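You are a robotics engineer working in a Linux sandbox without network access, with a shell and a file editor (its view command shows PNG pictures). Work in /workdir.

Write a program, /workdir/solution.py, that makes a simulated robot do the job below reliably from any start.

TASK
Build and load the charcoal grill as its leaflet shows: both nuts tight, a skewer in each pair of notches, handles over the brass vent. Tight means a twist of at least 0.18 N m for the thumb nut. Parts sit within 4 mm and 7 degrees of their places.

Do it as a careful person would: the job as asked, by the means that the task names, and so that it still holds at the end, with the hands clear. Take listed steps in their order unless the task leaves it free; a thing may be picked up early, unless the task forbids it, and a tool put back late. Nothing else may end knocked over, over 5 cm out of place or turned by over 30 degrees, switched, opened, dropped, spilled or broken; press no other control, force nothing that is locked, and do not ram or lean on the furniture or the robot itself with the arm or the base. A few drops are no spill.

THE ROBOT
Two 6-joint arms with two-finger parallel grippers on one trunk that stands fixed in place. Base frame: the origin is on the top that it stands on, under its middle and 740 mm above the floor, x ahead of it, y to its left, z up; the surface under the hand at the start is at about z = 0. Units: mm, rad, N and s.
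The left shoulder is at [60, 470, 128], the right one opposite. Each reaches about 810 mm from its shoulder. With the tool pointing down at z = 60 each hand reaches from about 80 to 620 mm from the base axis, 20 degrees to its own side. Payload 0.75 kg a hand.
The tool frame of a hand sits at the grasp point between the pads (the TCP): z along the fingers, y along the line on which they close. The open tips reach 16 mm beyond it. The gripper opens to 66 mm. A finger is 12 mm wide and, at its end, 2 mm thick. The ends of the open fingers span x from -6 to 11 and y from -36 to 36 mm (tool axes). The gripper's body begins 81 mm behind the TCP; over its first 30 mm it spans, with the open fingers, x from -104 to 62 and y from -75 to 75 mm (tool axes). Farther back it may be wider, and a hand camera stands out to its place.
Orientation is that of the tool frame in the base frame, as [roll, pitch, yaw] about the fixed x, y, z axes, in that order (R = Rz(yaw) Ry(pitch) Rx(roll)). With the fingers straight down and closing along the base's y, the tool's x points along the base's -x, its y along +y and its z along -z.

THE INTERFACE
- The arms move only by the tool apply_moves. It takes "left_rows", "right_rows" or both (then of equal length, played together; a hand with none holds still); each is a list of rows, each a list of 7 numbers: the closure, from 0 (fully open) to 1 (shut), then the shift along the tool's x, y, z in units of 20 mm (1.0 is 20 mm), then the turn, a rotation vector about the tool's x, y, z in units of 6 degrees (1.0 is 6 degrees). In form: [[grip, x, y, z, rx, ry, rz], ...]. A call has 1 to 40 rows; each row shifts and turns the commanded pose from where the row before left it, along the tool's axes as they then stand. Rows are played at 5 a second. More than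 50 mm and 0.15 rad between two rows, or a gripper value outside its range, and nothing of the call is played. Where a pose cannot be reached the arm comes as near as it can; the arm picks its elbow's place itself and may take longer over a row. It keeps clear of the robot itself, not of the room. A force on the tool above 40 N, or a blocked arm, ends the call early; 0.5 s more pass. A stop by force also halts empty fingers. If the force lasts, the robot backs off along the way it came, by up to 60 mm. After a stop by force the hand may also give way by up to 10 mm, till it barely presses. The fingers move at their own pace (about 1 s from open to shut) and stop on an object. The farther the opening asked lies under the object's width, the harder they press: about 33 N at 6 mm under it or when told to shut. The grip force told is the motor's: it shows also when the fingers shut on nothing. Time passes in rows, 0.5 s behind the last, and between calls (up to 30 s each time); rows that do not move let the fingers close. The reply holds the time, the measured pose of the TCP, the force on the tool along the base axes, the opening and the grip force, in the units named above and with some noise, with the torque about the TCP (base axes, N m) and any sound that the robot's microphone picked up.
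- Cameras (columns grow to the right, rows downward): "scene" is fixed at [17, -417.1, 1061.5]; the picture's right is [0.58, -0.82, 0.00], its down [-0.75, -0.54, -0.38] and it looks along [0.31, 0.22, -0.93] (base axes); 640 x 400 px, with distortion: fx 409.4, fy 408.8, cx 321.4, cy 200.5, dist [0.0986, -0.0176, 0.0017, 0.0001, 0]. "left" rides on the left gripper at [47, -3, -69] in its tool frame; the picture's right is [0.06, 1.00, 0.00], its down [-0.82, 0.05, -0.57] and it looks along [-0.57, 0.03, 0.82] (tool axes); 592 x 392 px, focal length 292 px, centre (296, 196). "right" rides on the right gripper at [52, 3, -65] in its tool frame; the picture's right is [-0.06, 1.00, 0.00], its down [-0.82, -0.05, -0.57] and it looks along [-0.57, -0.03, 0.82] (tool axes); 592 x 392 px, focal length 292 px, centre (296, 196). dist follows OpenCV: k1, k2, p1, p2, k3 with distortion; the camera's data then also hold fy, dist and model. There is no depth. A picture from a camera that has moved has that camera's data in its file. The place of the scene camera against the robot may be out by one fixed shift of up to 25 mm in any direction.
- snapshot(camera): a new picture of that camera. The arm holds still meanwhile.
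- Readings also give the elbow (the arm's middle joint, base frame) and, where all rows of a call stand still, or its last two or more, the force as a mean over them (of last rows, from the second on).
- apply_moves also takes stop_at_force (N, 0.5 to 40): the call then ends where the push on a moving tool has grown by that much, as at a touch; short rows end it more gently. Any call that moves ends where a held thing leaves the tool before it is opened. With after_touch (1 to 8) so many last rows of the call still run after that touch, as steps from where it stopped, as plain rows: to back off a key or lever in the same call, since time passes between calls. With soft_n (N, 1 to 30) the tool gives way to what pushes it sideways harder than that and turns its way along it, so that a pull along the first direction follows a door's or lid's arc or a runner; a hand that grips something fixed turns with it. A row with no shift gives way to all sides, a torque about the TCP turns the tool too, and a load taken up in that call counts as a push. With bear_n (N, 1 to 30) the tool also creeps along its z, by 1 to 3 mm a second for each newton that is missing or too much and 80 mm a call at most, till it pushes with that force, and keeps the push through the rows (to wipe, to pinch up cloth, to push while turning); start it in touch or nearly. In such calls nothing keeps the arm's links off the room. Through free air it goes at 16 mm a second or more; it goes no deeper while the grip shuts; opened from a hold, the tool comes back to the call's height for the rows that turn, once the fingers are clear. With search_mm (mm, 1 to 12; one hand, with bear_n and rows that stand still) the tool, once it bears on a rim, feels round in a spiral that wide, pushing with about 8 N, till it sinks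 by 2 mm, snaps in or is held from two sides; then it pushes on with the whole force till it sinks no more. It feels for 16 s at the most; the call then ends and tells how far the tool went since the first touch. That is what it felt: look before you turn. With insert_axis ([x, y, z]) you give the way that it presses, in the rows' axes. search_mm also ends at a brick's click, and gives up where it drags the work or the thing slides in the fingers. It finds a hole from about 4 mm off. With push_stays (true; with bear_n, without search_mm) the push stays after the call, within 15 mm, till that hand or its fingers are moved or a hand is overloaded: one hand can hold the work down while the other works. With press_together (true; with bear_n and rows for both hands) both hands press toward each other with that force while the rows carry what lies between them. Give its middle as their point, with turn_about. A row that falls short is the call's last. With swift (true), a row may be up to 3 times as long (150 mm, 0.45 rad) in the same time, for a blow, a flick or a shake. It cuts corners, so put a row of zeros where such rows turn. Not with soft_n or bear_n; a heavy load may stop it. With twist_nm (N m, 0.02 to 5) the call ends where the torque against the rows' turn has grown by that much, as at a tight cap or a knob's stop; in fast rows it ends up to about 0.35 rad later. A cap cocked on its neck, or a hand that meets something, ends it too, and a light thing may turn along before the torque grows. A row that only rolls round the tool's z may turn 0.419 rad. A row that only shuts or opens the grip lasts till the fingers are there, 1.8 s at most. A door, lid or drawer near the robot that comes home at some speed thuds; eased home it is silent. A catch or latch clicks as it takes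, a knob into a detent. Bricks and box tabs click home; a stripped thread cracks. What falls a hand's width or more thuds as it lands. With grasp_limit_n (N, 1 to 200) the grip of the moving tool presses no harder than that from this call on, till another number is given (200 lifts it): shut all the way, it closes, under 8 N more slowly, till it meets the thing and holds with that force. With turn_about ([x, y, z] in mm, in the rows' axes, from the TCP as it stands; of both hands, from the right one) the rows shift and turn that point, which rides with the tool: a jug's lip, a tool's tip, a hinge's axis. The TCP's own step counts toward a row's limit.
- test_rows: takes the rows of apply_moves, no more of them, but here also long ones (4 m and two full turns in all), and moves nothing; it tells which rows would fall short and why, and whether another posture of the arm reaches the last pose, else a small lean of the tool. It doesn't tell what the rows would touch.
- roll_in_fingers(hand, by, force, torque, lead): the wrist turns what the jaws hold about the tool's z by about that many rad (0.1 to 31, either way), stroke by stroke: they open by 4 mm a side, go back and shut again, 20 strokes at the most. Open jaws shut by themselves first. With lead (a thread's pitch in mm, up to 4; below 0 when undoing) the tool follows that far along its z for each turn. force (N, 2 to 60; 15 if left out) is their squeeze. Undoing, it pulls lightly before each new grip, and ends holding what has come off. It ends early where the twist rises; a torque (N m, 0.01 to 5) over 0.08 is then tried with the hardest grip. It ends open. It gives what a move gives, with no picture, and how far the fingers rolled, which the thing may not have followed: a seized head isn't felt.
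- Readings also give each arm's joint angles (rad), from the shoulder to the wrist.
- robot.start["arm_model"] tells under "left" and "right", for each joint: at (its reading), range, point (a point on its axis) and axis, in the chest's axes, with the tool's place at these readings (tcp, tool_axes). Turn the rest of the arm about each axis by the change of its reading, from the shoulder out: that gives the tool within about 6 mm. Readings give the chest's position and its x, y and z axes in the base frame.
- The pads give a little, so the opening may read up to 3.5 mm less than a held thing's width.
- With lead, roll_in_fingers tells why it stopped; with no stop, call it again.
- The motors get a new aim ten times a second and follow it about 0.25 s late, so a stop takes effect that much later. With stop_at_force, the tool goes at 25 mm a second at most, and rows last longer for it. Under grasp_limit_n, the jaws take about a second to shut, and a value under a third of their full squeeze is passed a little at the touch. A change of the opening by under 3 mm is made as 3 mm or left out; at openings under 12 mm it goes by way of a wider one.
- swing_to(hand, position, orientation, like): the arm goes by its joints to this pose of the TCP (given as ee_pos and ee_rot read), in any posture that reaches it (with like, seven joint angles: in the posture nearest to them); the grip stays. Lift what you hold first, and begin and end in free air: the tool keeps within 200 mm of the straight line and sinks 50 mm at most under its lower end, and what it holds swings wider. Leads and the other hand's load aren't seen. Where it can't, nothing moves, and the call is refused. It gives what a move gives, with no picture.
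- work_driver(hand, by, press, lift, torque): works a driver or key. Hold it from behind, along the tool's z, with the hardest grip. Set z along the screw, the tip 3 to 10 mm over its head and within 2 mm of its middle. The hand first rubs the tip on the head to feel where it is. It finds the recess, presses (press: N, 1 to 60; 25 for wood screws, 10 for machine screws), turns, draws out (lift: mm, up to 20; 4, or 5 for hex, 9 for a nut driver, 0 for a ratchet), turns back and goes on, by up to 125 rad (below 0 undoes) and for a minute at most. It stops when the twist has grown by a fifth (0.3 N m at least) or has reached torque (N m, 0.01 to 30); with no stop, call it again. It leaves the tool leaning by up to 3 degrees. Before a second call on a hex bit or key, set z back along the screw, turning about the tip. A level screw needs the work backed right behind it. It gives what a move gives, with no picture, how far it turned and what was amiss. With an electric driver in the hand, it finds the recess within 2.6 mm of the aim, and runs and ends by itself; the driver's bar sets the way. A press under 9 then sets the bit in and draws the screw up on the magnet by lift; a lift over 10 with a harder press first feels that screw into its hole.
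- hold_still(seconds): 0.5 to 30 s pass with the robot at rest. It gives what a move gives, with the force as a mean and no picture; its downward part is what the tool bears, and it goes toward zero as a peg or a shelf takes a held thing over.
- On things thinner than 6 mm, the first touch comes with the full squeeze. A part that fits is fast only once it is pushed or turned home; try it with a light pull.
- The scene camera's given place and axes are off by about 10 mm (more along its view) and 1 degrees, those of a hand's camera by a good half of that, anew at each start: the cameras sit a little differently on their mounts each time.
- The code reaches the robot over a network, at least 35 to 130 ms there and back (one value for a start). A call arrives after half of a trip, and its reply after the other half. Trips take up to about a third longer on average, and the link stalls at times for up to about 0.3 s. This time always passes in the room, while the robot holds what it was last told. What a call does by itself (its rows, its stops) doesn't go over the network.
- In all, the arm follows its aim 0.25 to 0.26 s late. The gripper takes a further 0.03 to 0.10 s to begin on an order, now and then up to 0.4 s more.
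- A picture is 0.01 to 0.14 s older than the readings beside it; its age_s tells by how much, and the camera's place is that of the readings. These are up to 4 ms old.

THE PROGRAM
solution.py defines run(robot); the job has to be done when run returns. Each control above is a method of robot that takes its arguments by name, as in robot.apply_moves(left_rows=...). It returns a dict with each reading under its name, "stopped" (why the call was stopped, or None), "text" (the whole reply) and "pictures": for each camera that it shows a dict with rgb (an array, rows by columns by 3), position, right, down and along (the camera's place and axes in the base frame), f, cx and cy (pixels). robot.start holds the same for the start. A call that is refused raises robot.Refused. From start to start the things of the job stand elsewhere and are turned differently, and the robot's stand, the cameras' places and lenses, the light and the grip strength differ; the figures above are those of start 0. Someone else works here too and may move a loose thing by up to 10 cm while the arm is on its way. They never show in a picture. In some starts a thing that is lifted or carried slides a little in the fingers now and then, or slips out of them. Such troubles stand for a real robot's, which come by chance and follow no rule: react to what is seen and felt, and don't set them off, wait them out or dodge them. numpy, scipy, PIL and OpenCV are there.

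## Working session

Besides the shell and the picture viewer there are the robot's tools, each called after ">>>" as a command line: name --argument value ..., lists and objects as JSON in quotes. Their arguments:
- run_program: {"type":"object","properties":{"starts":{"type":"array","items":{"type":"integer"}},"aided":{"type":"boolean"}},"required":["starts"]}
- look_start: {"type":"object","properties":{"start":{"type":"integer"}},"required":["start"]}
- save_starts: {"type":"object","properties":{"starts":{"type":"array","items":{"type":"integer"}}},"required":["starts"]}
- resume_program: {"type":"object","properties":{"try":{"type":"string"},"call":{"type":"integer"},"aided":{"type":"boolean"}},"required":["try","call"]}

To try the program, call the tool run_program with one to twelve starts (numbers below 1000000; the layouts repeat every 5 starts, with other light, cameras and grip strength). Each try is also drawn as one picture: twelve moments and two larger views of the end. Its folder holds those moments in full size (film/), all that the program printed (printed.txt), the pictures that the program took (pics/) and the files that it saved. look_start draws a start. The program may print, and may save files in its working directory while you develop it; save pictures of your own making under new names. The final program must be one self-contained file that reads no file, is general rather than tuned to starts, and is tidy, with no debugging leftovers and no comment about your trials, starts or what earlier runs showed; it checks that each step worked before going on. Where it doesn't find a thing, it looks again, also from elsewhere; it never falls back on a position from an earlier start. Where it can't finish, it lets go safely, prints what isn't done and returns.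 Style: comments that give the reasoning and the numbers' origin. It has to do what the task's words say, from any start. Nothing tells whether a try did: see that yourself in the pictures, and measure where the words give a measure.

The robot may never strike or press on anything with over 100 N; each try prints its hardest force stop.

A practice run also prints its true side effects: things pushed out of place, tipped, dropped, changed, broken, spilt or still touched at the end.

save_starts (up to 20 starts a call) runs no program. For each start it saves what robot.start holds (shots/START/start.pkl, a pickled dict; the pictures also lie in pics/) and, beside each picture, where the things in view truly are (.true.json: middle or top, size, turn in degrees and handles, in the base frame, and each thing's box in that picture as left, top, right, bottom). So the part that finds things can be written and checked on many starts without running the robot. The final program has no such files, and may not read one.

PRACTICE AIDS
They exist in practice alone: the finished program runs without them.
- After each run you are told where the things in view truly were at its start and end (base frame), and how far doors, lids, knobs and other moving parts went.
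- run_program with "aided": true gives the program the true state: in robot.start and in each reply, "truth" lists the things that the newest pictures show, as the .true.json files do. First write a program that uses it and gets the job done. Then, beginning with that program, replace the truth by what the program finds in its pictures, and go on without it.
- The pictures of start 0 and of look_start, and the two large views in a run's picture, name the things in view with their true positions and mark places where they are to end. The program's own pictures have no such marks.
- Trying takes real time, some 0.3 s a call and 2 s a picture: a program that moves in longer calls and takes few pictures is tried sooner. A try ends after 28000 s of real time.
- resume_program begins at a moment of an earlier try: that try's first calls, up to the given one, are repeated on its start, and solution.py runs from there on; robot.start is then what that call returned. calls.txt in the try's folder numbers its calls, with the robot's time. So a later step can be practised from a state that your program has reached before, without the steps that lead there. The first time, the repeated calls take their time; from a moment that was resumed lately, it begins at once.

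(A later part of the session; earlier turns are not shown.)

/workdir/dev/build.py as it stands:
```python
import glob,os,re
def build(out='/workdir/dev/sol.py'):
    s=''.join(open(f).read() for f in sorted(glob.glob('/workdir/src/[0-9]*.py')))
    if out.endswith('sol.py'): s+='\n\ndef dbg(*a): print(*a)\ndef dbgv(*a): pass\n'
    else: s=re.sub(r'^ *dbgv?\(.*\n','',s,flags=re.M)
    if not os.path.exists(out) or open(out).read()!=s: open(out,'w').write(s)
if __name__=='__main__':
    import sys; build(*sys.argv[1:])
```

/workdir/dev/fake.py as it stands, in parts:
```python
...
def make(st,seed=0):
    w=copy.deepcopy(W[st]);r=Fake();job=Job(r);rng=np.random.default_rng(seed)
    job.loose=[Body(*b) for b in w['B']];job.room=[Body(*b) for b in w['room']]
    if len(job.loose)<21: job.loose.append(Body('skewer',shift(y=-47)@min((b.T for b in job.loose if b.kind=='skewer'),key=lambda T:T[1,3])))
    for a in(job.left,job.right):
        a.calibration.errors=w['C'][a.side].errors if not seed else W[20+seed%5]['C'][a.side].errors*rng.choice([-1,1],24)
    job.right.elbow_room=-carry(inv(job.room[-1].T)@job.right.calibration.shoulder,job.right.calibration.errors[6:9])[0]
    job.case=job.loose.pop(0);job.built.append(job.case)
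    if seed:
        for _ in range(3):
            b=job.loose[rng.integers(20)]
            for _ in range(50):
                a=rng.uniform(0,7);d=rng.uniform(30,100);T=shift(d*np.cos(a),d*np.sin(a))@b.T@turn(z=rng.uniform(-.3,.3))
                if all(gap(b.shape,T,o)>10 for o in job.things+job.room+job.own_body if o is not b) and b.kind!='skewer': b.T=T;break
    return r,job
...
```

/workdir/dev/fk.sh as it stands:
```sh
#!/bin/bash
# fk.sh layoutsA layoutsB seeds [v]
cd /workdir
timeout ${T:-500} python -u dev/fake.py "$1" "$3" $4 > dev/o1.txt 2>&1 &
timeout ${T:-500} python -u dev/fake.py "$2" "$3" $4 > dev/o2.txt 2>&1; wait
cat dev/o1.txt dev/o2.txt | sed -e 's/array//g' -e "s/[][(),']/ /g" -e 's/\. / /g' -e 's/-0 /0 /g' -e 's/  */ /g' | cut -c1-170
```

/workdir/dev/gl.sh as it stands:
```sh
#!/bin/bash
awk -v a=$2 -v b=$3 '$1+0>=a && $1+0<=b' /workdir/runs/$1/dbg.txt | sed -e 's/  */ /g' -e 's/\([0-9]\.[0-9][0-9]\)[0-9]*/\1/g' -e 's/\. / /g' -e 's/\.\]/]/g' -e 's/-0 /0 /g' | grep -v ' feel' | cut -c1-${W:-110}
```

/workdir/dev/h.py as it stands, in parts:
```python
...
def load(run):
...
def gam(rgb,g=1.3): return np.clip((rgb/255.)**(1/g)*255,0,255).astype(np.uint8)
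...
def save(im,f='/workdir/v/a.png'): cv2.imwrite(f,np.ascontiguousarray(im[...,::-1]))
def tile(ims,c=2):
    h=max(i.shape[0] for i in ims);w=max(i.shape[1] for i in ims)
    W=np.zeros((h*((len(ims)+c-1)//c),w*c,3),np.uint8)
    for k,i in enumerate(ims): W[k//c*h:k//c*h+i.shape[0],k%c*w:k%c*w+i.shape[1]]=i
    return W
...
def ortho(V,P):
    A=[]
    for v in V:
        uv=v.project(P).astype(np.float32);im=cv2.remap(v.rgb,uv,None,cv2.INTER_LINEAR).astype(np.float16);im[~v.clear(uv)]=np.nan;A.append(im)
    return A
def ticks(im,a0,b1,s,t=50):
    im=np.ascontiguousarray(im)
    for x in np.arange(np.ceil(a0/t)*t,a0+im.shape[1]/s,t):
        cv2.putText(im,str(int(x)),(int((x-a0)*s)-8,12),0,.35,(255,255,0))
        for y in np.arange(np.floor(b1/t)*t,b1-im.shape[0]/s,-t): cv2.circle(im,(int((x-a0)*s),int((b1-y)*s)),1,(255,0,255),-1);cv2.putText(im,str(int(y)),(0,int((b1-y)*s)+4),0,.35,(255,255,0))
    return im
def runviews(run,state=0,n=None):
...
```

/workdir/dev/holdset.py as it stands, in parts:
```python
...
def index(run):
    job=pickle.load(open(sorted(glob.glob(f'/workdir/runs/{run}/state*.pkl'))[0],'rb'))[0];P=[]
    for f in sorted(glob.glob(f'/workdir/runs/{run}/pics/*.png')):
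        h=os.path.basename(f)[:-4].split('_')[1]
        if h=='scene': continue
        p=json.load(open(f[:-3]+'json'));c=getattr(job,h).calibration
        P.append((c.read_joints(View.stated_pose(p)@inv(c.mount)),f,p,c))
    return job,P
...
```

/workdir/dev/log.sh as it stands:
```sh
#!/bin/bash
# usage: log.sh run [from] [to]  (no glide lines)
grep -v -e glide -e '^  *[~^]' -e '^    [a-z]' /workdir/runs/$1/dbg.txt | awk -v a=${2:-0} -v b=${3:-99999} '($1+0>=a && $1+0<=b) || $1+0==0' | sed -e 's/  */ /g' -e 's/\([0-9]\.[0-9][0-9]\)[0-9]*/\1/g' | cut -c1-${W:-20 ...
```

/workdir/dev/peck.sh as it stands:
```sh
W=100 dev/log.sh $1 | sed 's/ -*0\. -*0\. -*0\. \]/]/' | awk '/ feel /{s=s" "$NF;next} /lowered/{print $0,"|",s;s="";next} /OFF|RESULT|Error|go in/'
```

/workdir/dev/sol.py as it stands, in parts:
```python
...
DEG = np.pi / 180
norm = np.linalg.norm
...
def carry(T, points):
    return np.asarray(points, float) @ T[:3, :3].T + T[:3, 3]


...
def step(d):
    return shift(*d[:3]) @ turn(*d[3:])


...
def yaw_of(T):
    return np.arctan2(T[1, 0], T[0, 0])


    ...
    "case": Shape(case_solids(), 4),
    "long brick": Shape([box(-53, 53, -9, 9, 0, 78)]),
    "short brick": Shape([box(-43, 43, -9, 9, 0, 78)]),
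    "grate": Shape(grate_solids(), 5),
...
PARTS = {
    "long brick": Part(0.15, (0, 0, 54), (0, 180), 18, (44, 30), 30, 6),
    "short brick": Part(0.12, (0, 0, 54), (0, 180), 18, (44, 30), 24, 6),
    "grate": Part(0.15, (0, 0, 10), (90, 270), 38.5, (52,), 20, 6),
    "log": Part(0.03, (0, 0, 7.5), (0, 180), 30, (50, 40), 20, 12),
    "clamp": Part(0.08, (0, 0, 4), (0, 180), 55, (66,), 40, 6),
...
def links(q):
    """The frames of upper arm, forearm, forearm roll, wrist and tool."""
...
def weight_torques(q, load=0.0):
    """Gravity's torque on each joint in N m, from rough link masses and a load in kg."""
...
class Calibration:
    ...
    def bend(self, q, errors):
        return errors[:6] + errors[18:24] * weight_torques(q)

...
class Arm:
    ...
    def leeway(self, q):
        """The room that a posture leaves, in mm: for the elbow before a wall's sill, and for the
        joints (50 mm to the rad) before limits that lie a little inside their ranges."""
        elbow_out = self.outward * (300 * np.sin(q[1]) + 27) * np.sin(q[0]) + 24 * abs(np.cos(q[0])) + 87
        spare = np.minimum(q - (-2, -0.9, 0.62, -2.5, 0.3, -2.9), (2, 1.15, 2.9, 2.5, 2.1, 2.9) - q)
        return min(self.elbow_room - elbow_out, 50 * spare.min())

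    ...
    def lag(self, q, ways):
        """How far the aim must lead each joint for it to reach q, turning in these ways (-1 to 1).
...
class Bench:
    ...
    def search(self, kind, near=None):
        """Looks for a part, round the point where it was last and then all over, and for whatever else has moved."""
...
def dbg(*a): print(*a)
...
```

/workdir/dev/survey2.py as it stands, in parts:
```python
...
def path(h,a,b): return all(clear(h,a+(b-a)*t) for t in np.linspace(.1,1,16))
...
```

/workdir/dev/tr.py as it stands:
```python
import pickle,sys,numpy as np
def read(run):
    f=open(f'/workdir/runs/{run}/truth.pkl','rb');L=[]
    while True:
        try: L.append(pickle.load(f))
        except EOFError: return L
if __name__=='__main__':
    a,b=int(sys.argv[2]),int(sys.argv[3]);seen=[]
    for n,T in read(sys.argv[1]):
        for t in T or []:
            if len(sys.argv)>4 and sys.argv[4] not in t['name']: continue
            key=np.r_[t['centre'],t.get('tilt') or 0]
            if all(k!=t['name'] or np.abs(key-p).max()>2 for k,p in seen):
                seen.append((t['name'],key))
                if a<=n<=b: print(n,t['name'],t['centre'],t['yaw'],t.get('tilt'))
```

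```bash
cd /workdir/dev && cat > t1.py <<'E'
from h import *
import glob
W=pickle.load(open('/workdir/dev/worlds.pkl','rb'))
for st in W: print(st,[(k,T[:2,3].round(),round(yaw_of(T)/DEG,1)) for k,T in W[st]['room']][-1],W[st]['C']['right'].errors[[0,1,2,9,10,11]]*57,W[st]['C']['right'].errors[6:9])
for f in sorted(glob.glob('/workdir/runs/*/log.pkl')):
    log=pickle.load(open(f,'rb'))
    for i,(n,kw,o) in enumerate(log):
        t=o.get('text','')
        if 'leant' in t or 'blocked' in t: print(f[14:26],i,n,np.array(o['right_joint angles'])[[0,1,3,4,5]],[l[:70] for l in t.split('\n') if 'leant' in l or 'blocked' in l])
E
python t1.py | cut -c1-220 | head -70
```

```text
20 ('wall', array([ 371., -606.]), np.float64(-91.0)) [-1.58  0.12 -0.18  0.09  0.23 -0.06] [-0.26 -2.48  2.29]
21 ('wall', array([ 445., -568.]), np.float64(-85.2)) [-0.31 -0.27  0.32 -0.32  0.34 -0.01] [1.11 0.13 3.45]
22 ('wall', array([ 364., -617.]), np.float64(-91.8)) [ 1.41  0.12 -0.3  -0.49  0.19  0.06] [-0.1   0.6   2.38]
23 ('wall', array([ 438., -571.]), np.float64(-85.8)) [ 0.45  0.85 -0.43 -0.45 -0.37  0.02] [1.6  2.25 4.67]
24 ('wall', array([ 369., -601.]), np.float64(-91.8)) [-1.49  0.1   0.55 -0.04  0.14 -0.06] [-0.22 -2.65  3.87]
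005_start5/l 10 apply_moves [ 0.85 -0.25  2.15  0.09  1.14] ['the right upper arm leant on something, up to 45 N', 'stopped in row 10 (right hand): the arm was blocked; the commanded pos']
005_start5/l 12 apply_moves [ 0.85 -0.26  2.25  0.1   1.04] ['the right upper arm leant on something, up to 72 N']
005_start5/l 14 apply_moves [ 0.84 -0.25  2.1   0.1   1.18] ['the right upper arm leant on something, up to 27 N']
005_start5/l 42 apply_moves [ 0.24 -0.53  2.4  -0.48  1.24] ['the right upper arm leant on something, up to 33 N', 'stopped in row 7 (right hand): the arm was blocked (upper arm on somet']
005_start5/l 44 apply_moves [-0.36 -0.21  2.1   0.06  1.38] ['the right forearm leant on something, up to 22 N', 'stopped in row 15 (right hand): the arm was blocked; the commanded pos']
005_start5/l 46 apply_moves [-0.36 -0.21  2.1   0.06  1.39] ['the right forearm leant on something, up to 12 N', 'stopped in row 2 (right hand): the arm was blocked (forearm on somethi']
005_start5/l 47 apply_moves [ 0.49 -0.26  2.24  0.09  1.64] ['the right forearm leant on something, up to 5 N']
005_start5/l 50 apply_moves [ 0.57 -0.29  2.44  0.1   1.34] ['the right upper arm leant on something, up to 47 N', 'stopped in row 8 (right hand): the arm was blocked (upper arm on somet']
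005_start5/l 52 apply_moves [ 0.7  -0.05  2.36  0.18  1.4 ] ['the right upper arm leant on something, up to 28 N']
009_start24/ 79 apply_moves [ 0.3  -0.23  1.71 -0.04  1.84] ['the right upper arm leant on something, up to 18 N']
```

```bash
cd /workdir && ls runs/045_start32/film; python - <<'E'
import cv2,glob,numpy as np
f=sorted(glob.glob('/workdir/runs/045_start32/film/*'))
im=cv2.imread(f[10]);print(f[10],im.shape)
h,w=im.shape[:2]
a=cv2.resize(im[int(.1*h):int(.6*h),int(.5*w):int(.85*w)],None,fx=4,fy=4,interpolation=cv2.INTER_CUBIC)
cv2.imwrite('/workdir/v/a.png',a)
E
```

```text
00_0s.png
01_61s.png
02_122s.png
03_236s.png
04_364s.png
05_566s.png
06_879s.png
07_1091s.png
08_1344s.png
09_1655s.png
10_1864s.png
11_2060s.png
/workdir/runs/045_start32/film/10_1864s.png (400, 640, 3)
```

View /workdir/v/a.png

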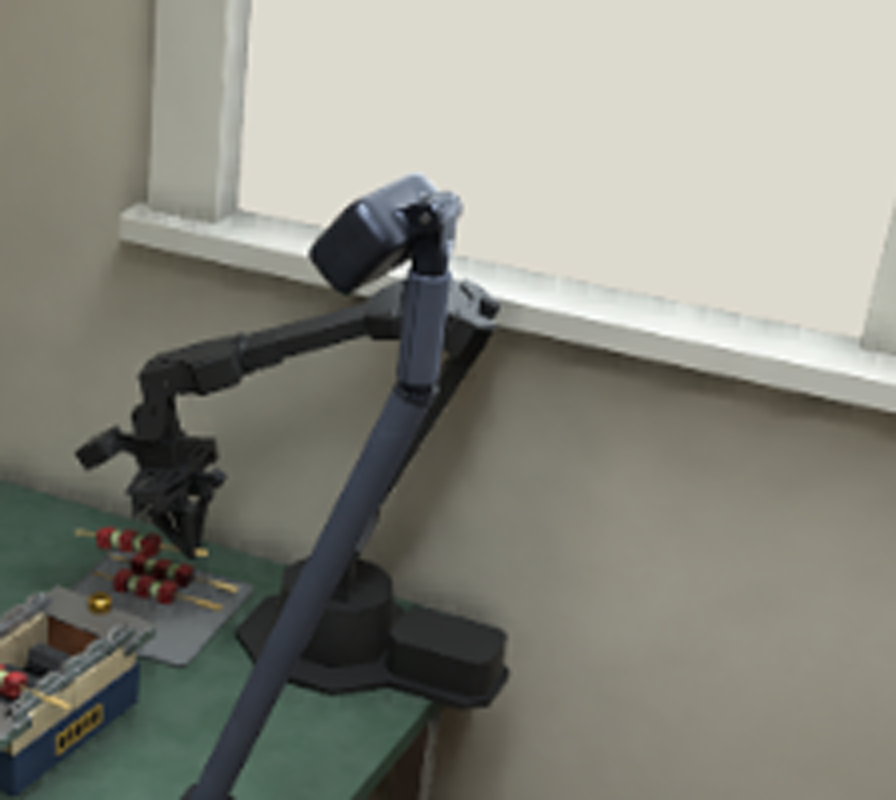

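```bash
cd /workdir/dev && cat > t1.py <<'E'
from holdset import *
def S(job,q,b=0,w=30):
    c=job.right.calibration;U=c.shoulder@step(c.errors[6:12])@links(q+c.bend(q,c.errors))[0]
    p=carry(inv(job.room[-1].T)@U,(-b,-w,300));return -p[0],p[2]
J={}
for r in ['043_start25','043_start31','045_start32','043_start33','043_start34','045_start29','035_start27','035_start28','035_start26']:
    job,P=index(r);J[r]=job;Q=[p[0] for p in P if p[3] is job.right.calibration]
    try:
        f=open(f'/workdir/runs/{r}/lag.pkl','rb')
        while 1:
            a=pickle.load(f)
            if a[0]=='right': Q.append(a[2])
    except (EOFError,FileNotFoundError): pass
    out=[]
    for lo,hi in ((-1,.15),(.15,.4),(.4,.6),(.6,.8),(.8,1),(1,2)):
        q=min((q for q in Q if lo<q[0]<=hi),key=lambda q:S(job,q)[0]);out.append(f'({q[0]:.2f},{q[1]:.2f}) {S(job,q)[0]:.0f}/{job.right.leeway(q):.0f}')
    print(r,*out,sep=' | ')
for r,qs in (('043_start25',[(.85,-.25,2.15),(.85,-.26,2.25),(.84,-.25,2.1),(.24,-.53,2.4),(.57,-.29,2.44)]),('045_start32',[(.309,-.372,2.3),(.25,-.41,2.37),(.258,-.403,2.39)])):
    for q in qs: q=np.r_[q,0,1.3,0];print(r,q[:2],np.array(S(J[r],q)),np.array(S(J[r],q,15)),J[r].right.leeway(q))
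for f in ('005_start5','008_start5','009_start20','009_start22','009_start24'):
    log=pickle.load(open(f'/workdir/runs/{f}/log.pkl','rb'));job=J[{0:'043_start25',2:'045_start32',4:'045_start29'}[int(f[9:])%5]]
    Q=[(i,np.array(o['right_joint angles'])[[0,1,3,4,5,6]],'leant' in o['text']) for i,(n,kw,o) in enumerate(log) if 'right_joint angles' in o and n!='snapshot']
    print(f,[(i,*q[:2].round(2).tolist(),round(S(job,q)[0]),l) for i,q,l in sorted(Q,key=lambda a:S(job,a[1])[0])[:7]])
E
python t1.py
```

```text
043_start25 | (0.06,-0.35) 93/13 | (0.15,-0.50) 77/-0 | (0.42,-0.28) 66/-4 | (0.71,-0.19) 68/4 | (0.87,-0.19) 64/2 | (1.06,-0.20) 62/2
043_start31 | (0.02,-0.12) 95/11 | (0.37,-0.19) 77/3 | (0.45,-0.13) 79/8 | (0.76,-0.13) 74/11 | (0.90,-0.17) 63/2 | (1.07,-0.11) 76/18
045_start32 | (0.04,-0.53) 93/18 | (0.29,-0.37) 73/2 | (0.50,-0.30) 66/-2 | (0.79,-0.23) 66/1 | (0.81,-0.16) 82/17 | (1.03,-0.17) 79/15
043_start33 | (0.15,-0.44) 92/4 | (0.33,-0.28) 82/1 | (0.42,-0.24) 80/2 | (0.76,-0.16) 80/11 | (0.98,-0.22) 62/-4 | (1.47,-0.21) 67/5
043_start34 | (0.02,-0.27) 79/1 | (0.31,-0.15) 69/-2 | (0.52,-0.11) 69/2 | (0.64,-0.13) 64/0 | (0.80,-0.14) 60/-2 | (1.02,-0.12) 65/6
045_start29 | (0.09,-0.23) 79/0 | (0.32,-0.15) 72/-0 | (0.47,-0.13) 70/1 | (0.80,-0.14) 63/1 | (0.80,-0.14) 62/0 | (1.17,-0.16) 58/-1
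035_start27 | (0.04,-0.51) 89/16 | (0.29,-0.36) 70/0 | (0.41,-0.28) 70/1 | (0.79,-0.22) 65/1 | (0.81,-0.22) 64/0 | (1.06,-0.20) 68/5
035_start28 | (0.15,-0.41) 92/4 | (0.35,-0.27) 81/0 | (0.49,-0.21) 81/4 | (0.74,-0.17) 79/8 | (0.94,-0.20) 69/1 | (1.11,-0.18) 74/8
035_start26 | (0.10,0.11) 95/19 | (0.34,-0.08) 89/13 | (0.60,-0.10) 82/16 | (0.73,-0.16) 69/4 | (0.82,-0.13) 75/13 | (1.55,-0.12) 83/22
043_start25 [ 0.85 -0.25] [ 52.4  417.82] [ 41.54 414.08] -9.848545565085999
043_start25 [ 0.85 -0.26] [ 50.22 417.05] [ 39.39 413.16] -12.029495896239354
043_start25 [ 0.84 -0.25] [ 52.68 417.82] [ 41.91 414.08] -9.714637394726765
043_start25 [ 0.24 -0.53] [ 63.77 386.11] [ 60.76 378.52] -11.476718348198318
043_start25 [ 0.57 -0.29] [ 56.71 414.68] [ 49.02 410.37] -10.460850590104315
045_start32 [ 0.31 -0.37] [ 71.36 408.32] [ 66.38 402.96] 0.5220749523913923
045_start32 [ 0.25 -0.41] [ 73.68 404.02] [ 69.54 398.12] 2.1761684273723176
045_start32 [ 0.26 -0.4 ] [ 73.44 404.84] [ 69.18 399.04] 1.999662560084687
005_start5 [(12, 0.85, -0.26, 51, True), (10, 0.85, -0.25, 52, True), (14, 0.84, -0.25, 53, True), (50, 0.57, -0.29, 57, True), (42, 0.24, -0.53, 64, True), (47, 0.49, -0.26, 65, True), (48, 0.49, -0.25, 67, False)]
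008_start5 [(165, 0.31, -0.25, 77, False), (166, 0.31, -0.25, 77, False), (167, 0.31, -0.25, 77, False), (169, 0.31, -0.25, 77, False), (170, 0.31, -0.25, 77, False), (172, 0.31, -0.25, 77, False), (173, 0.31, -0.25, 77, False)]
009_start20 [(79, 0.3, -0.23, 79, False), (100, 0.26, -0.26, 80, False), (99, 0.26, -0.26, 80, False), (104, 0.26, -0.26, 80, False), (106, 0.26, -0.26, 80, False), (108, 0.26, -0.26, 80, False), (110, 0.26, -0.26, 80, False)]
009_start22 [(169, 0.26, -0.26, 86, False), (171, 0.26, -0.26, 86, False), (173, 0.26, -0.26, 86, False), (174, 0.26, -0.26, 86, False), (175, 0.26, -0.26, 86, False), (176, 0.26, -0.26, 86, False), (177, 0.26, -0.26, 86, False)]
009_start24 [(102, 0.26, -0.26, 65, False), (104, 0.26, -0.26, 65, False), (106, 0.26, -0.26, 65, False), (108, 0.26, -0.26, 65, False), (110, 0.26, -0.26, 65, False), (111, 0.26, -0.26, 65, False), (113, 0.26, -0.26, 65, False)]
```

```bash
cd /workdir && python - <<'E'
import cv2,numpy as np
ims=[cv2.imread(f'/workdir/runs/{r}/pics/000_scene.png') for r in ('043_start25','045_start32','045_start29','043_start31')]
cv2.imwrite('v/a.png',np.vstack([np.hstack(ims[:2]),np.hstack(ims[2:])]))
E
```

```text
(no output)
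```

View /workdir/v/a.png

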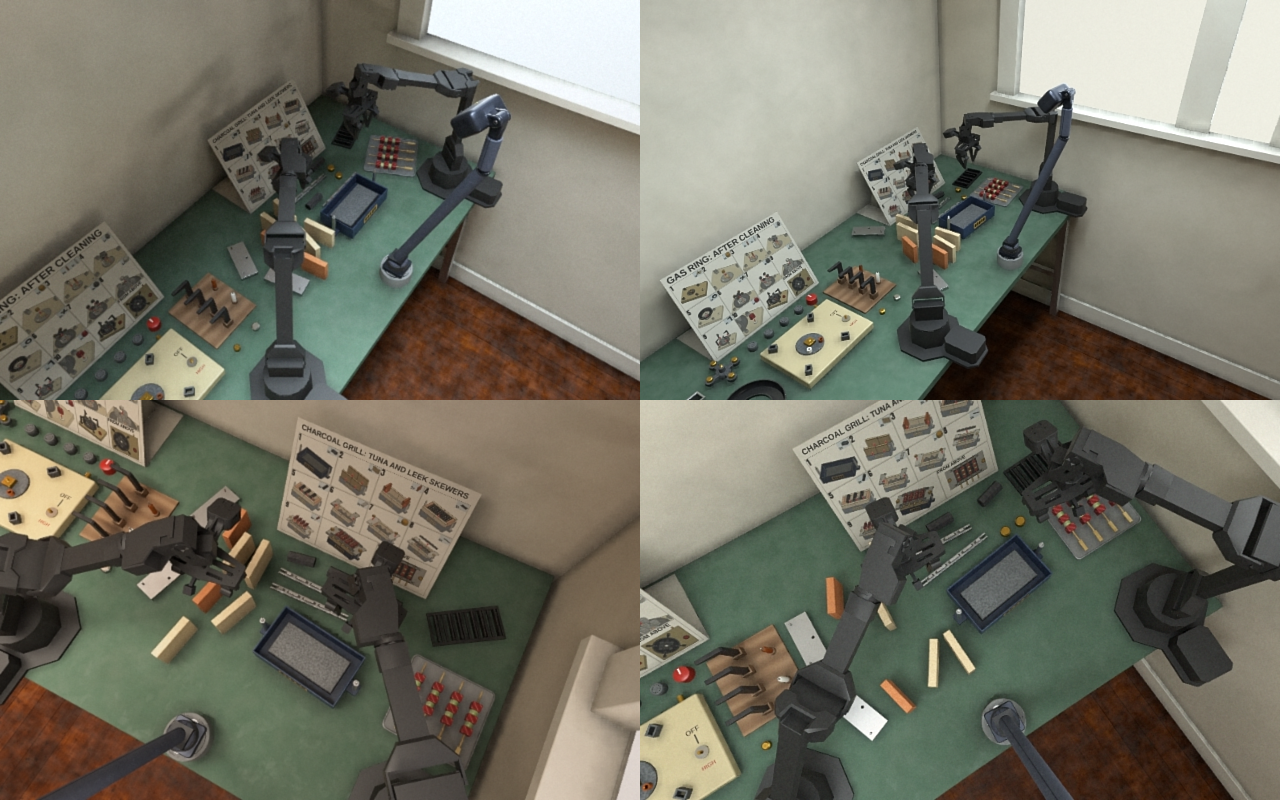

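```bash
cd /workdir/dev && cat > t1.py <<'E'
from h import *
ims=[]
for r in ['043_start25','045_start32','045_start29']:
    job,V=runviews(r,0,lambda i:i<66);V=[v for v in V if v.h=='right']
    s=1.6;xs=np.arange(-20,780,1/s);ys=np.arange(-500,-690,-1/s);P=np.stack(np.broadcast_arrays(xs[None],ys[:,None],0.),-1)
    A=[]
    for v in V:
        a=ortho([v],P)[0];a[norm(P[...,:2]-v.T[:2,3],axis=2)>1.4*v.T[2,3]]=np.nan;A.append(a)
    im=gam(np.nan_to_num(np.nanmedian(np.array(A,np.float32),0)),1.5)
    w=job.room[-1].T
    for x in range(-20,780,10):
        y=w[1,3]+(x-w[0,3])*w[1,1]/w[0,1];cv2.circle(im,(int((x+20)*s),int((-500-y)*s)),1,(255,0,0),-1)
    ims.append(ticks(im,-20,-500,s))
save(tile(ims,1))
E
python t1.py 2>&1 | grep -v -i warn
```

```text
  im=gam(np.nan_to_num(np.nanmedian(np.array(A,np.float32),0)),1.5)
```

View /workdir/v/a.png

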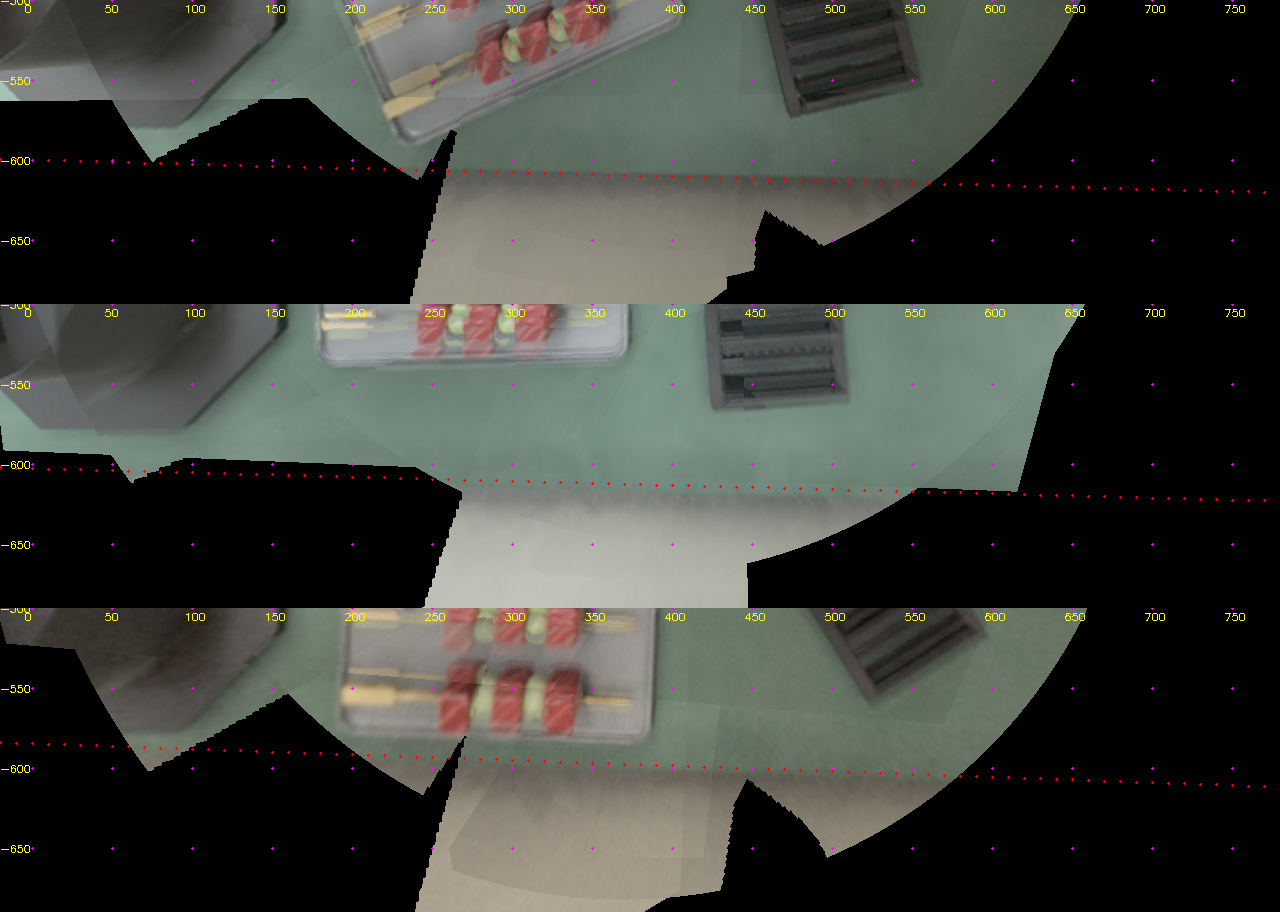

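```bash
cd /workdir && sed -i 's/^    job.case=job.loose.pop(0)/    job.right.elbow_room=float(os.environ.get("ROOM",job.right.elbow_room))\n    job.case=job.loose.pop(0)/' dev/fake.py && ROOM=110 dev/fk.sh "[20,21,22]" "[23,24]" "[0]" v | sed -e 's/cpu [0-9.]* //' -e 's/long brick/LB/' -e 's/short brick/SB/' -e 's/right/R/g' -e 's/left/L/g' -e 's/ 0 0 54//g'| awk '{k=$1; $1=""; if(k!=p) printf "\n%s:",k; p=k; printf "%s;",$0}'
```

```text
20: 0 0 LB s 66 R 44 0 0; 0 1 LB s 99 L 44 0 0 160 0 180 R 44 0 0; 0 2 LB s 101 L 44 0 0 160 0 180 R 44 0 0; 0 3 LB s 96 L 44 0 0 160 0 180 R 44 0 0; 0 4 SB s 89 L 44 0 0 160 0 0 R 44 -7 0 -12 0 54; 0 5 SB s 85 L 44 0 0 160 0 180 R 44 -7 0 12 0 54; 0 6 grate s 53 R 52 0 0 0 0 10; 0 7 log s 49 R 40 0 0 0 0 8; 0 8 log s 45 R 50 0 0 0 0 8; 0 9 log s 51 R 50 -7 0 -10 0 8; 0 10 clamp s 82 L 66 0 0 0 0 4 160 40 60 R 66 7 0 0 0 4; 0 11 clamp s 83 L 66 0 0 0 0 4 160 40 60 R 66 0 0 0 0 4; 0 12 nut s 36 R 46 15 0 0 0 3; 0 13 nut s 38 R 46 0 0 0 0 3; 0 14 rest s 75 R 22 -15 17 -76 0 7 200 80 -30 R 34 0 0 0 0 2; 0 15 rest s 42 R 34 0 0 0 0 2; 0 16 skewer s 42 R 22 25 0 -80 0 5; 0 17 skewer s 48 R 22 0 9 -80 0 5; 0 18 skewer s 49 R 22 0 0 -80 0 5; 0 19 skewer s 46 R 22 7 -9 -80 0 5;
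21: 0 0 LB s 63 R 44 0 0; 0 1 LB s 59 R 44 0 0; 0 2 LB s 96 L 44 0 0 200 0 30 R 44 0 0 Trouble the long brick does not sit in its place 245 -212 16; 0 3 LB s 97 L 44 0 0 200 0 -150 R 44 0 0; 0 4 SB s 80 L 44 0 0 200 0 30 R 44 -7 0 -12 0 54; 0 5 SB s 92 L 44 0 0 200 0 -150 R 44 7 0 12 0 54; 0 6 grate s 46 R 52 0 0 0 0 10; 0 7 log s 50 R 50 0 0 0 0 8; 0 8 log s 49 R 50 0 0 0 0 8; 0 9 log s 44 R 40 25 0 0 0 8; 0 10 clamp s 98 L 66 0 0 0 0 4 120 0 -120 R 66 0 0 0 0 4; 0 11 clamp s 84 L 66 0 0 0 0 4 120 0 -120 R 66 0 0 0 0 4; 0 12 nut s 44 R 46 -7 0 0 0 3; 0 13 nut s 39 R 46 -7 0 0 0 3; 0 14 rest s 41 R 22 0 0 0 0 2; 0 15 rest s 43 R 34 0 0 0 0 2; 0 16 skewer s 40 R 22 7 0 -80 0 5; 0 17 skewer s 44 R 22 15 0 -80 0 5; 0 18 skewer s 45 R 22 0 3 -80 0 5; 0 19 skewer s 48 R 22 -7 -12 -80 0 5;
22: 0 0 LB s 62 R 44 0 0; 0 1 LB s 107 L 44 0 0 180 0 -150 R 44 0 0 Trouble the long brick does not sit in its place 403 100 0; 0 2 LB s 58 R 44 0 0; 0 3 LB s 97 L 44 0 0 180 0 30 R 44 0 0 Trouble the long brick does not sit in its place 222 -78 16; 0 4 SB s 87 L 44 0 0 180 0 -150 R 44 7 0 12 0 54; 0 5 SB s 95 L 44 0 0 180 0 -150 R 44 7 0 12 0 54; 0 6 grate s 83 R 52 0 -6 0 0 10 140 0 60 R 52 0 0 0 0 10; 0 7 log s 48 R 50 0 0 0 0 8; 0 8 log s 48 R 50 0 0 0 0 8; 0 9 log s 55 R 50 25 0 0 0 8; 0 10 clamp s 86 L 66 0 0 0 0 4 160 20 90 R 66 7 0 0 0 4; 0 11 clamp s 92 L 66 15 6 0 0 6 120 0 -120 R 66 0 0 0 0 4; 0 12 nut s 36 R 46 15 0 0 0 3; 0 13 nut s 35 R 46 0 0 0 0 3; 0 14 rest s 71 R 22 0 9 0 0 4 120 0 120 R 34 0 0 0 0 2; 0 15 rest s 42 R 34 0 0 0 0 2; 0 16 skewer s 38 R 22 25 0 -80 0 5; 0 17 skewer s 43 R 22 25 0 -80 0 5; 0 18 skewer s 45 R 22 7 3 -80 0 5; 0 19 skewer s 48 R 22 7 0 -80 0 5;
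23: 0 0 LB s 63 R 44 0 0; 0 1 LB s 93 L 44 0 0 160 0 30 R 44 0 0; 0 2 LB s 96 L 44 0 0 160 0 30 R 44 0 0; 0 3 LB s 92 L 44 0 0 160 0 30 R 44 0 0; 0 4 SB s 89 L 44 0 0 160 0 -150 R 44 7 0 12 0 54; 0 5 SB s 86 L 44 0 0 160 0 30 R 44 -7 0 -12 0 54; 0 6 grate s 51 R 52 0 0 0 0 10; 0 7 log s 54 R 50 0 0 0 0 8; 0 8 log s 51 R 50 0 0 0 0 8; 0 9 log s 48 R 50 15 0 -10 0 8; 0 10 clamp s 78 L 66 0 0 0 0 4 140 40 30 R 66 0 0 0 0 4; 0 11 clamp s 84 L 66 0 0 0 0 4 140 40 30 R 66 0 0 0 0 4; 0 12 nut s 41 R 46 0 0 0 0 3; 0 13 nut s 36 R 46 0 0 0 0 3; 0 14 rest s 44 R 34 0 0 0 0 2; 0 15 rest s 45 R 34 0 0 0 0 2; 0 16 skewer s 39 R 22 7 6 -80 0 5; 0 17 skewer s 40 R 22 7 -3 -80 0 5; 0 18 skewer s 38 R 22 15 -3 -80 0 5; 0 19 skewer s 77 R 22 0 0 -80 0 5 120 20 -120 R 22 7 -3 -80 0 5;
24: 0 0 LB s 67 R 44 0 0; 0 1 LB s 103 L 44 0 0 200 0 180 R 44 0 0 Trouble the long brick does not sit in its place 423 55 0; 0 2 LB s 61 R 44 0 0 Trouble the long brick does not sit in its place 210 -208 16; 0 3 LB s 101 L 44 0 0 200 0 180 R 44 0 0 Trouble the long brick does not sit in its place 226 -96 16; 0 4 SB s 85 L 44 0 0 200 0 180 R 44 7 0 12 0 54; 0 5 SB s 90 L 44 0 0 200 0 180 R 44 7 0 12 0 54; 0 6 grate s 49 R 52 0 0 0 0 10; 0 7 log s 46 R 50 0 0 0 0 8; 0 8 log s 46 R 50 0 0 0 0 8; 0 9 log s 53 R 50 15 0 -10 0 8; 0 10 clamp s 80 L 66 0 0 0 0 4 140 0 60 R 66 15 0 0 0 4; 0 11 clamp s 91 L 66 0 0 0 0 4 160 0 -90 R 66 0 0 0 0 4; 0 12 nut s 38 R 46 15 0 0 0 3; 0 13 nut s 34 R 46 0 0 0 0 3; 0 14 rest s 44 R 22 0 0 -38 0 2; 0 15 rest s 46 R 34 0 0 0 0 2; 0 16 skewer s 43 R 22 15 -6 -80 0 5; 0 17 skewer s 48 R 22 0 9 -80 0 5; 0 18 skewer s 43 R 22 0 0 -80 0 5; 0 19 skewer s 48 R 22 0 -15 -80 0 5;
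```

```bash
cd /workdir/dev && cat > lagfit.py <<'E'
from h import *
import re
D=[]
for r in sys.argv[1:]:
    f=open(f'/workdir/runs/{r}/lag.pkl','rb');L=[]
    try:
        while 1: L.append(pickle.load(f))
    except EOFError: pass
    for side in('right','left'):
      A=[a for a in L if a[0]==side]
      q=np.array([a[2] for a in A]);w=np.array([a[3] for a in A]);lag=np.array([a[4]-a[2] for a in A])*1000
      tq=np.array([weight_torques(a[2],PARTS[a[1]].mass if a[1] else 0) for a in A])
      print(r,side,len(A))
      for j in range(6):
        m=np.abs(w[:,j])>.99
        X=np.c_[np.ones(len(A)),w[:,j],tq[:,j]][m];c=np.linalg.solve(X.T@X+np.diag([.1,.1,.1]),X.T@lag[m,j])
        print('  ',j,'n',(w[m,j]>0).sum(),(w[m,j]<0).sum(),'c',c,'res',(lag[m,j]-X@c).std().round(1),'tq',tq[:,j].mean().round(1),'mean+-',lag[w[:,j]>.99,j].mean().round(1),lag[w[:,j]<-.99,j].mean().round(1))
    E=np.array([[float(x) for x in re.search(r'\[(.*?)\]',l)[1].split()] for l in open(f'/workdir/runs/{r}/dbg.txt') if ' glide' in l])
    print('glides',len(E),'median abs',np.median(np.abs(E),0),'90%',np.percentile(np.abs(E),90,axis=0),'mean',np.median(E,0))
E
python lagfit.py 045_start29 045_start32 2>&1 | grep -v -i -e warn -e 'ret ='; python lagfit.py 043_start34 043_start33 2>&1| grep glides;  cd ..; for r in 045_start29 045_start32; do dev/peck.sh $r | awk '{printf "%s ", $1":"$3","$4"="$5} END{print ""}'; done
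```

```text
  print('  ',j,'n',(w[m,j]>0).sum(),(w[m,j]<0).sum(),'c',c,'res',(lag[m,j]-X@c).std().round(1),'tq',tq[:,j].mean().round(1),'mean+-',lag[w[:,j]>.99,j].mean().round(1),lag[w[:,j]<-.99,j].mean().round(1))
045_start29 right 143
   0 n 15 30 c [0.11 3.72 0.  ] res 2.0 tq 0.0 mean+- 3.8 -3.6
   1 n 129 11 c [-8.16  8.25 -0.88] res 3.7 tq 6.0 mean+- -5.3 -20.2
   2 n 139 4 c [-4.02 12.47 -2.78] res 5.2 tq 3.4 mean+- -1.0 -26.6
   3 n 25 32 c [ 0.67  3.43 -0.96] res 2.7 tq 0.0 mean+- 4.1 -2.8
   4 n 4 139 c [ 3.61  7.63 -4.32] res 4.5 tq 0.0 mean+- 11.4 -4.2
   5 n 37 44 c [-0.92  2.22  1.44] res 4.1 tq -0.0 mean+- 1.3 -3.1
045_start29 left 27
   0 n 3 4 c [-1.14  3.38  0.  ] res 1.1 tq 0.0 mean+- 2.3 -4.6
   1 n 27 0 c [ 1.47  1.47 -1.18] res 2.2 tq 7.0 mean+- -5.3 nan
   2 n 27 0 c [-0.26 -0.26 -0.28] res 3.8 tq 3.3 mean+- -1.4 nan
   3 n 3 3 c [-0.61  3.88  0.7 ] res 2.2 tq 0.0 mean+- 3.3 -4.5
   4 n 0 27 c [-1.48  1.48  4.85] res 3.5 tq 0.0 mean+- nan -2.9
   5 n 3 4 c [1.04 2.78 0.02] res 2.8 tq -0.0 mean+- 3.9 -1.8
glides 308 median abs [0.4 0.5 0.9] 90% [1.2  1.23 2.6 ] mean [0.2 0.1 0.4]
045_start32 right 117
   0 n 29 24 c [0.75 2.45 0.  ] res 2.0 tq 0.0 mean+- 3.2 -1.7
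   1 n 112 3 c [-6.58  8.58 -1.18] res 2.4 tq 5.9 mean+- -4.9 -19.9
   2 n 113 4 c [-0.11  7.98 -2.47] res 4.0 tq 3.4 mean+- -0.5 -17.0
   3 n 33 31 c [-0.37  2.27 -4.6 ] res 2.8 tq -0.1 mean+- 2.2 -2.4
   4 n 4 113 c [-0.04  2.91 -5.62] res 3.7 tq 0.0 mean+- 2.8 -3.2
   5 n 32 50 c [2.6  1.97 0.91] res 4.0 tq 0.0 mean+- 4.6 0.6
045_start32 left 30
   0 n 5 3 c [-0.12  3.17  0.  ] res 1.0 tq 0.0 mean+- 3.1 -3.3
   1 n 25 1 c [-11.98  15.11  -1.16] res 3.6 tq 7.4 mean+- -5.1 -38.9
   2 n 28 2 c [-1.82 13.28 -4.46] res 5.2 tq 3.4 mean+- -3.7 -31.7
   3 n 4 9 c [0.51 3.88 4.14] res 3.0 tq 0.0 mean+- 4.7 -3.3
   4 n 2 28 c [ 6.93  9.37 -7.75] res 3.8 tq 0.0 mean+- 15.9 -2.7
   5 n 6 11 c [-1.47  1.7   0.17] res 3.2 tq 0.0 mean+- 0.2 -3.2
glides 292 median abs [0.4 0.4 0.6] 90% [0.9 1.1 2. ] mean [ 0.   -0.05  0.2 ]
glides 324 median abs [0.4 0.4 0.7] 90% [1.  1.  2.3] mean [0.1 0.1 0.2]
glides 277 median abs [0.4 0.4 0.6] 90% [1.1 1.1 1.8] mean [0.1 0.  0.3]

bash: dev/peck.sh: Permission denied
bash: dev/peck.sh: Permission denied
```

```bash
cd /workdir; cat > dev/pk.py <<'E'
import sys,re
for r in sys.argv[1:]:
    out=[];k=None
    for l in open(f'/workdir/runs/{r}/dbg.txt'):
        w=l.split()
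        if '== STEP' in l: k=int(w[3]);out.append([k,0,0,0,[]])
        elif k is not None:
            if ' lowered' in l: out[-1][1]+=1
            if ' stroke' in l and '!!' not in l: out[-1][2]+=1
            if 'roll_in' in l: out[-1][4].append(re.search(r"stopped: ([^']*)",l)[1][:42] if 'stopped' in l else '-')
    print(r,'pecks',{o[0]:o[1] for o in out if o[1]!=1},'nuts',[(o[2],o[4]) for o in out if o[0] in(12,13)])
E
python dev/pk.py 043_start{25,31,33,34} 045_start{29,32}
cat > dev/t1.py <<'E'
from h import *
L=[]
for r in ['045_start29','045_start32']:
    f=open(f'/workdir/runs/{r}/lag.pkl','rb');L=[]
    try:
        while 1: L.append(pickle.load(f))
    except EOFError: pass
    A=[a for a in L if a[0]=='right' and a[3][2]>.99 and a[3][1]>.99]
    ln=np.array([a[5] for a in A]);lag=np.array([a[4]-a[2] for a in A])*1000;q=np.array([a[2] for a in A])
    for lo,hi in((0,5.9),(5.9,6.1),(6.1,12),(12,30),(30,200)):
        m=(ln>lo)&(ln<=hi)
        if m.sum(): print(r,lo,hi,m.sum(),lag[m][:,[1,2,4]].mean(0),lag[m][:,[1,2,4]].std(0))
    print(np.corrcoef(lag[:,[1,2,4]].T))
    for lo,hi in((-1,-.05),(-.05,.2),(.2,.4),(.4,2)):
        m=(q[:,1]>lo)&(q[:,1]<=hi)
        if m.sum(): print('q1',lo,hi,m.sum(),lag[m][:,[1,2,4]].mean(0),lag[m][:,[1,2,4]].std(0))
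E
cd dev; python t1.py
```

```text
043_start25 pecks {8: 2, 11: 2, 14: 2} nuts [(7, ['the twist at the wrist rose to the torque ', 'the twist at the wrist rose to the torque ']), (7, ['the twist at the wrist rose to the torque ', 'the twist at the wrist rose to the torque '])]
043_start31 pecks {13: 2} nuts [(7, ['the twist at the wrist rose to the torque ', 'the twist at the wrist rose to the torque ']), (7, ['the twist at the wrist rose to the torque ', 'the twist at the wrist rose to the torque '])]
043_start33 pecks {} nuts [(7, ['the twist at the wrist rose to the torque ', 'the twist at the wrist rose to the torque ']), (7, ['the twist at the wrist rose to the torque ', 'the twist at the wrist rose to the torque '])]
043_start34 pecks {14: 10} nuts [(7, ['-', 'the twist at the wrist rose to the torque ', 'the twist at the wrist rose to the torque ']), (7, ['the twist at the wrist rose to the torque ', 'the twist at the wrist rose to the torque '])]
045_start29 pecks {15: 2} nuts [(7, ['the twist at the wrist rose to the torque ', 'the twist at the wrist rose to the torque ']), (7, ['the twist at the wrist rose to the torque ', 'the twist at the wrist rose to the torque '])]
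045_start32 pecks {11: 2} nuts [(7, ['the twist at the wrist rose to the torque ', 'the twist at the wrist rose to the torque ']), (7, ['the twist at the wrist rose to the torque ', 'the twist at the wrist rose to the torque '])]
045_start29 0 5.9 3 [-4.7  -3.97 -4.46] [1.84 2.26 2.04]
045_start29 5.9 6.1 58 [-5.04 -1.31 -4.06] [3.81 4.16 3.94]
045_start29 6.1 12 9 [-5.62 -0.52 -4.74] [2.44 2.77 3.75]
045_start29 12 30 37 [-6.14 -0.34 -4.27] [3.99 6.53 5.26]
045_start29 30 200 18 [-5.18 -1.01 -3.78] [4.82 5.67 5.51]
[[ 1.   -0.46  0.44]
 [-0.46  1.   -0.87]
 [ 0.44 -0.87  1.  ]]
q1 -1 -0.05 19 [-2.13 -0.28 -3.18] [3.03 3.01 2.89]
q1 -0.05 0.2 33 [-4.93 -1.5  -3.97] [2.77 2.93 2.91]
q1 0.2 0.4 16 [-6.16  0.02 -4.14] [2.25 3.69 3.58]
q1 0.4 2 57 [-6.59 -1.21 -4.57] [4.47 6.73 5.84]
045_start32 0 5.9 2 [-6.14 -4.04 -1.77] [2.42 1.25 0.51]
045_start32 5.9 6.1 28 [-5.63 -1.35 -2.33] [3.08 5.57 4.51]
045_start32 6.1 12 8 [-4.44 -1.17 -2.91] [2.55 3.6  3.47]
045_start32 12 30 48 [-4.62 -0.24 -3.46] [3.32 3.4  3.61]
045_start32 30 200 22 [-4.66  0.59 -3.67] [3.53 2.98 2.8 ]
[[ 1.   -0.14  0.23]
 [-0.14  1.   -0.83]
 [ 0.23 -0.83  1.  ]]
q1 -1 -0.05 27 [-1.49  1.2  -4.34] [2.63 2.47 2.25]
q1 -0.05 0.2 14 [-5.   -2.48 -2.12] [2.62 1.95 1.96]
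q1 0.2 0.4 25 [-5.54  0.68 -3.85] [2.42 3.79 4.15]
q1 0.4 2 42 [-6.69 -1.63 -2.28] [2.54 4.89 4.31]
```

```bash
cd /workdir; for r in 045_start32 045_start29 043_start33 043_start31; do echo $r; python - $r <<'E'
import sys;sys.path.insert(0,'dev')
from tr import read
last={}
for n,T in read(sys.argv[1]):
    for t in T or []:
        if 'tuna' in t['name'] and t['centre'][2]>60:
            k=round(t['centre'][1]/20);v=(t['centre'],t['yaw'],t.get('tilt'))
            if last.get(k)!=v: print(n,[int(x) for x in v[0]],v[2],end='; ')
            last[k]=v
print();print(t)
E
done; dev/gl.sh 045_start32 958 980
```

```text
045_start32
871 [275, -363, 84] 15; 874 [260, -75, 150] 2; 876 [263, -75, 130] 3; 881 [265, -73, 112] 1; 884 [264, -74, 110] 11; 900 [277, -408, 88] 10; 902 [284, -404, 115] 9; 906 [280, -409, 103] 7; 912 [277, -411, 95] 5; 936 [277, -406, 89] 10; 939 [256, -118, 149] 2; 941 [258, -117, 131] 3; 945 [258, -117, 113] 4; 948 [258, -117, 110] 11; 963 [277, -453, 99] 0; 972 [252, -157, 112] 1; 984 [251, -158, 110] 35; 990 [277, -498, 99] 0; 
{'name': 'tuna skewer', 'centre': [258.0, -117.0, 110.0], 'size': [23.0, 168.0, 21.0], 'yaw': -98.0, 'tilt': 11, 'foot_top_z': [97.0, 122.0]}
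045_start29
905 [300, -406, 86] 15; 908 [265, -96, 147] 2; 910 [264, -94, 130] 1; 916 [265, -95, 111] 2; 919 [264, -94, 110] 11; 
{'name': 'tuna skewer', 'centre': [264.0, -94.0, 110.0], 'size': [23.0, 168.0, 21.0], 'yaw': -98.0, 'tilt': 11, 'foot_top_z': [97.0, 122.0]}
043_start33
883 [348, -355, 97] 4; 886 [221, -83, 150] 3; 888 [225, -84, 130] 2; 895 [224, -84, 112] 2; 898 [224, -84, 110] 11; 
{'name': 'tuna skewer', 'centre': [224.0, -84.0, 110.0], 'size': [23.0, 168.0, 21.0], 'yaw': -72.0, 'tilt': 11, 'foot_top_z': [97.0, 122.0]}
043_start31
895 [351, -379, 87] 10; 898 [257, -87, 149] 1; 900 [258, -86, 128] 0; 904 [258, -85, 111] 0; 907 [258, -88, 110] 55; 
{'name': 'tuna skewer', 'centre': [258.0, -88.0, 110.0], 'size': [23.0, 168.0, 21.0], 'yaw': -78.0, 'tilt': 55, 'foot_top_z': [95.0, 125.0]}
958 glide [ 0.3 -0.2 0 ] [0.1 0.1 0.2] [-0.8 -2.6 2 1.9 -1.3 -5.1] [ 1 1 1 1 -1 -0]
959 check skewer [ 0 0.4 0 0 0 0 ] [('skewer', 0.74, 86.0), ('skewer', 0.85, 191.0)]
960 glide [-0.8 0.2 -0.1] [-0.1 0.2 0.2] [ 1.7 0.6 -1.1 -3.1 -2.1 -0.7] [ 0 1 1 1 -1 -1]
961 gripped skewer 7.4
962 glide [-0.2 -0.4 0.2] [ 0 -0.1 0.2] [ 1.5 3.3 -1.3 0.7 0.6 -2.1] [-1 -1 -1 0 1 0]
963 hold skewer [ 0.8 0.3 -0.8 -4.6 -1.6 0.9] 0.86 7.4
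966 hold skewer [ 0.7 0.2 -0.5 2.3 -0.9 0.3] 0.82 7.4
966 sight [-0.1 -0.1 0 0 0 0 ] (0.92, 385)
967 glide [ 0.4 -0.1 -0.2] [-0.1 -0.2 0.1] [-0.2 1.6 -2.2 2.3 4.1 -2.9] [0 1 1 1 -1 1]
968 hold skewer [-0.9 0.3 0.5 2 1.2 -0.2] 0.77 7.4
969 glide [0 0.2 0.4] [-0.1 -0.1 0.1] [-0.6 1 0.4 0.6 0.2 -2.1] [ 1 1 -1 -1 1 1]
969 led in [0 0.1 12 0 0 0 ]
970 glide [0 0.8 1.1] [0.1 0 0.1] [-1.1 -2.7 7.2 0.6 -6.8 -3 ] [0 1 1 1 -1 -1]
971 glide [ 0.3 0.8 -0.3] [-0.1 -0.2 -0.1] [-1.5 -0.8 0.4 2.1 3.8 -0.6] [-1 -1 1 0 -1 -1]
971 lowered 0 0 -0.50 [ 0.3 0.9 -0.5 0 0 0 ] 7.4
972 hold skewer [ 0.7 0 -0.2 0.5 -1.1 0.1] 0.8 7.4
974 glide [0.6 0.3 0.3] [-0.1 -0.3 0.2] [-1.4 1.3 -0.1 4.4 3.3 -6.5] [0 -1 -1 -1 1 1]
980 grill [ 0.5 0.1 0 0 0 0 ] 0.87
980 placed skewer [-1.5 -0.3 0.1 40.7 0.4 0 ] 0.78
980 == STEP 19 skewer t 1996.6 real 2321 cpu 97
980 grip right 22 [7 0] [-80 0 5]
```

```bash
cd /workdir; ls -la v | head -40; ls runs | tr '\n' ' '; grep "STEP 1[46]" runs/045_start32/dbg.txt
```

```text
total 2284
drwxr-xr-x  2 agent agent    4096 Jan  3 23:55 .
drwxr-xr-x 12 agent agent    4096 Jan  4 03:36 ..
-rw-r--r--  1 agent agent  620517 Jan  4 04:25 a.png
-rw-r--r--  1 agent agent 1705198 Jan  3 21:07 b.png
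003_start0 004_start0 005_start5 006_start10 006_start15 006_start5 007_start5 008_start5 009_start20 009_start21 009_start22 009_start23 009_start24 010_start20 011_start20 012_start20 013_start20 014_start21 015_start21 016_start21 017_start21 018_start21 019_start21 020_start21 021_start21 022_start21 023_start21 024_start21 025_start21 026_start21 027_start21 028_start21 029_start21 030_start21 031_start21 032_start21 033_start21 034_start21 035_start25 035_start26 035_start27 035_start28 035_start29 036_start26 037_start26 038_start26 039_start26 040_start26 041_start26 042_start26 043_start25 043_start29 043_start31 043_start32 043_start33 043_start34 044_start32 045_start29 045_start32 776 == STEP 14 rest t 1643.4 real 1942 cpu 75
861 == STEP 16 skewer t 1784.4 real 2099 cpu 87
```

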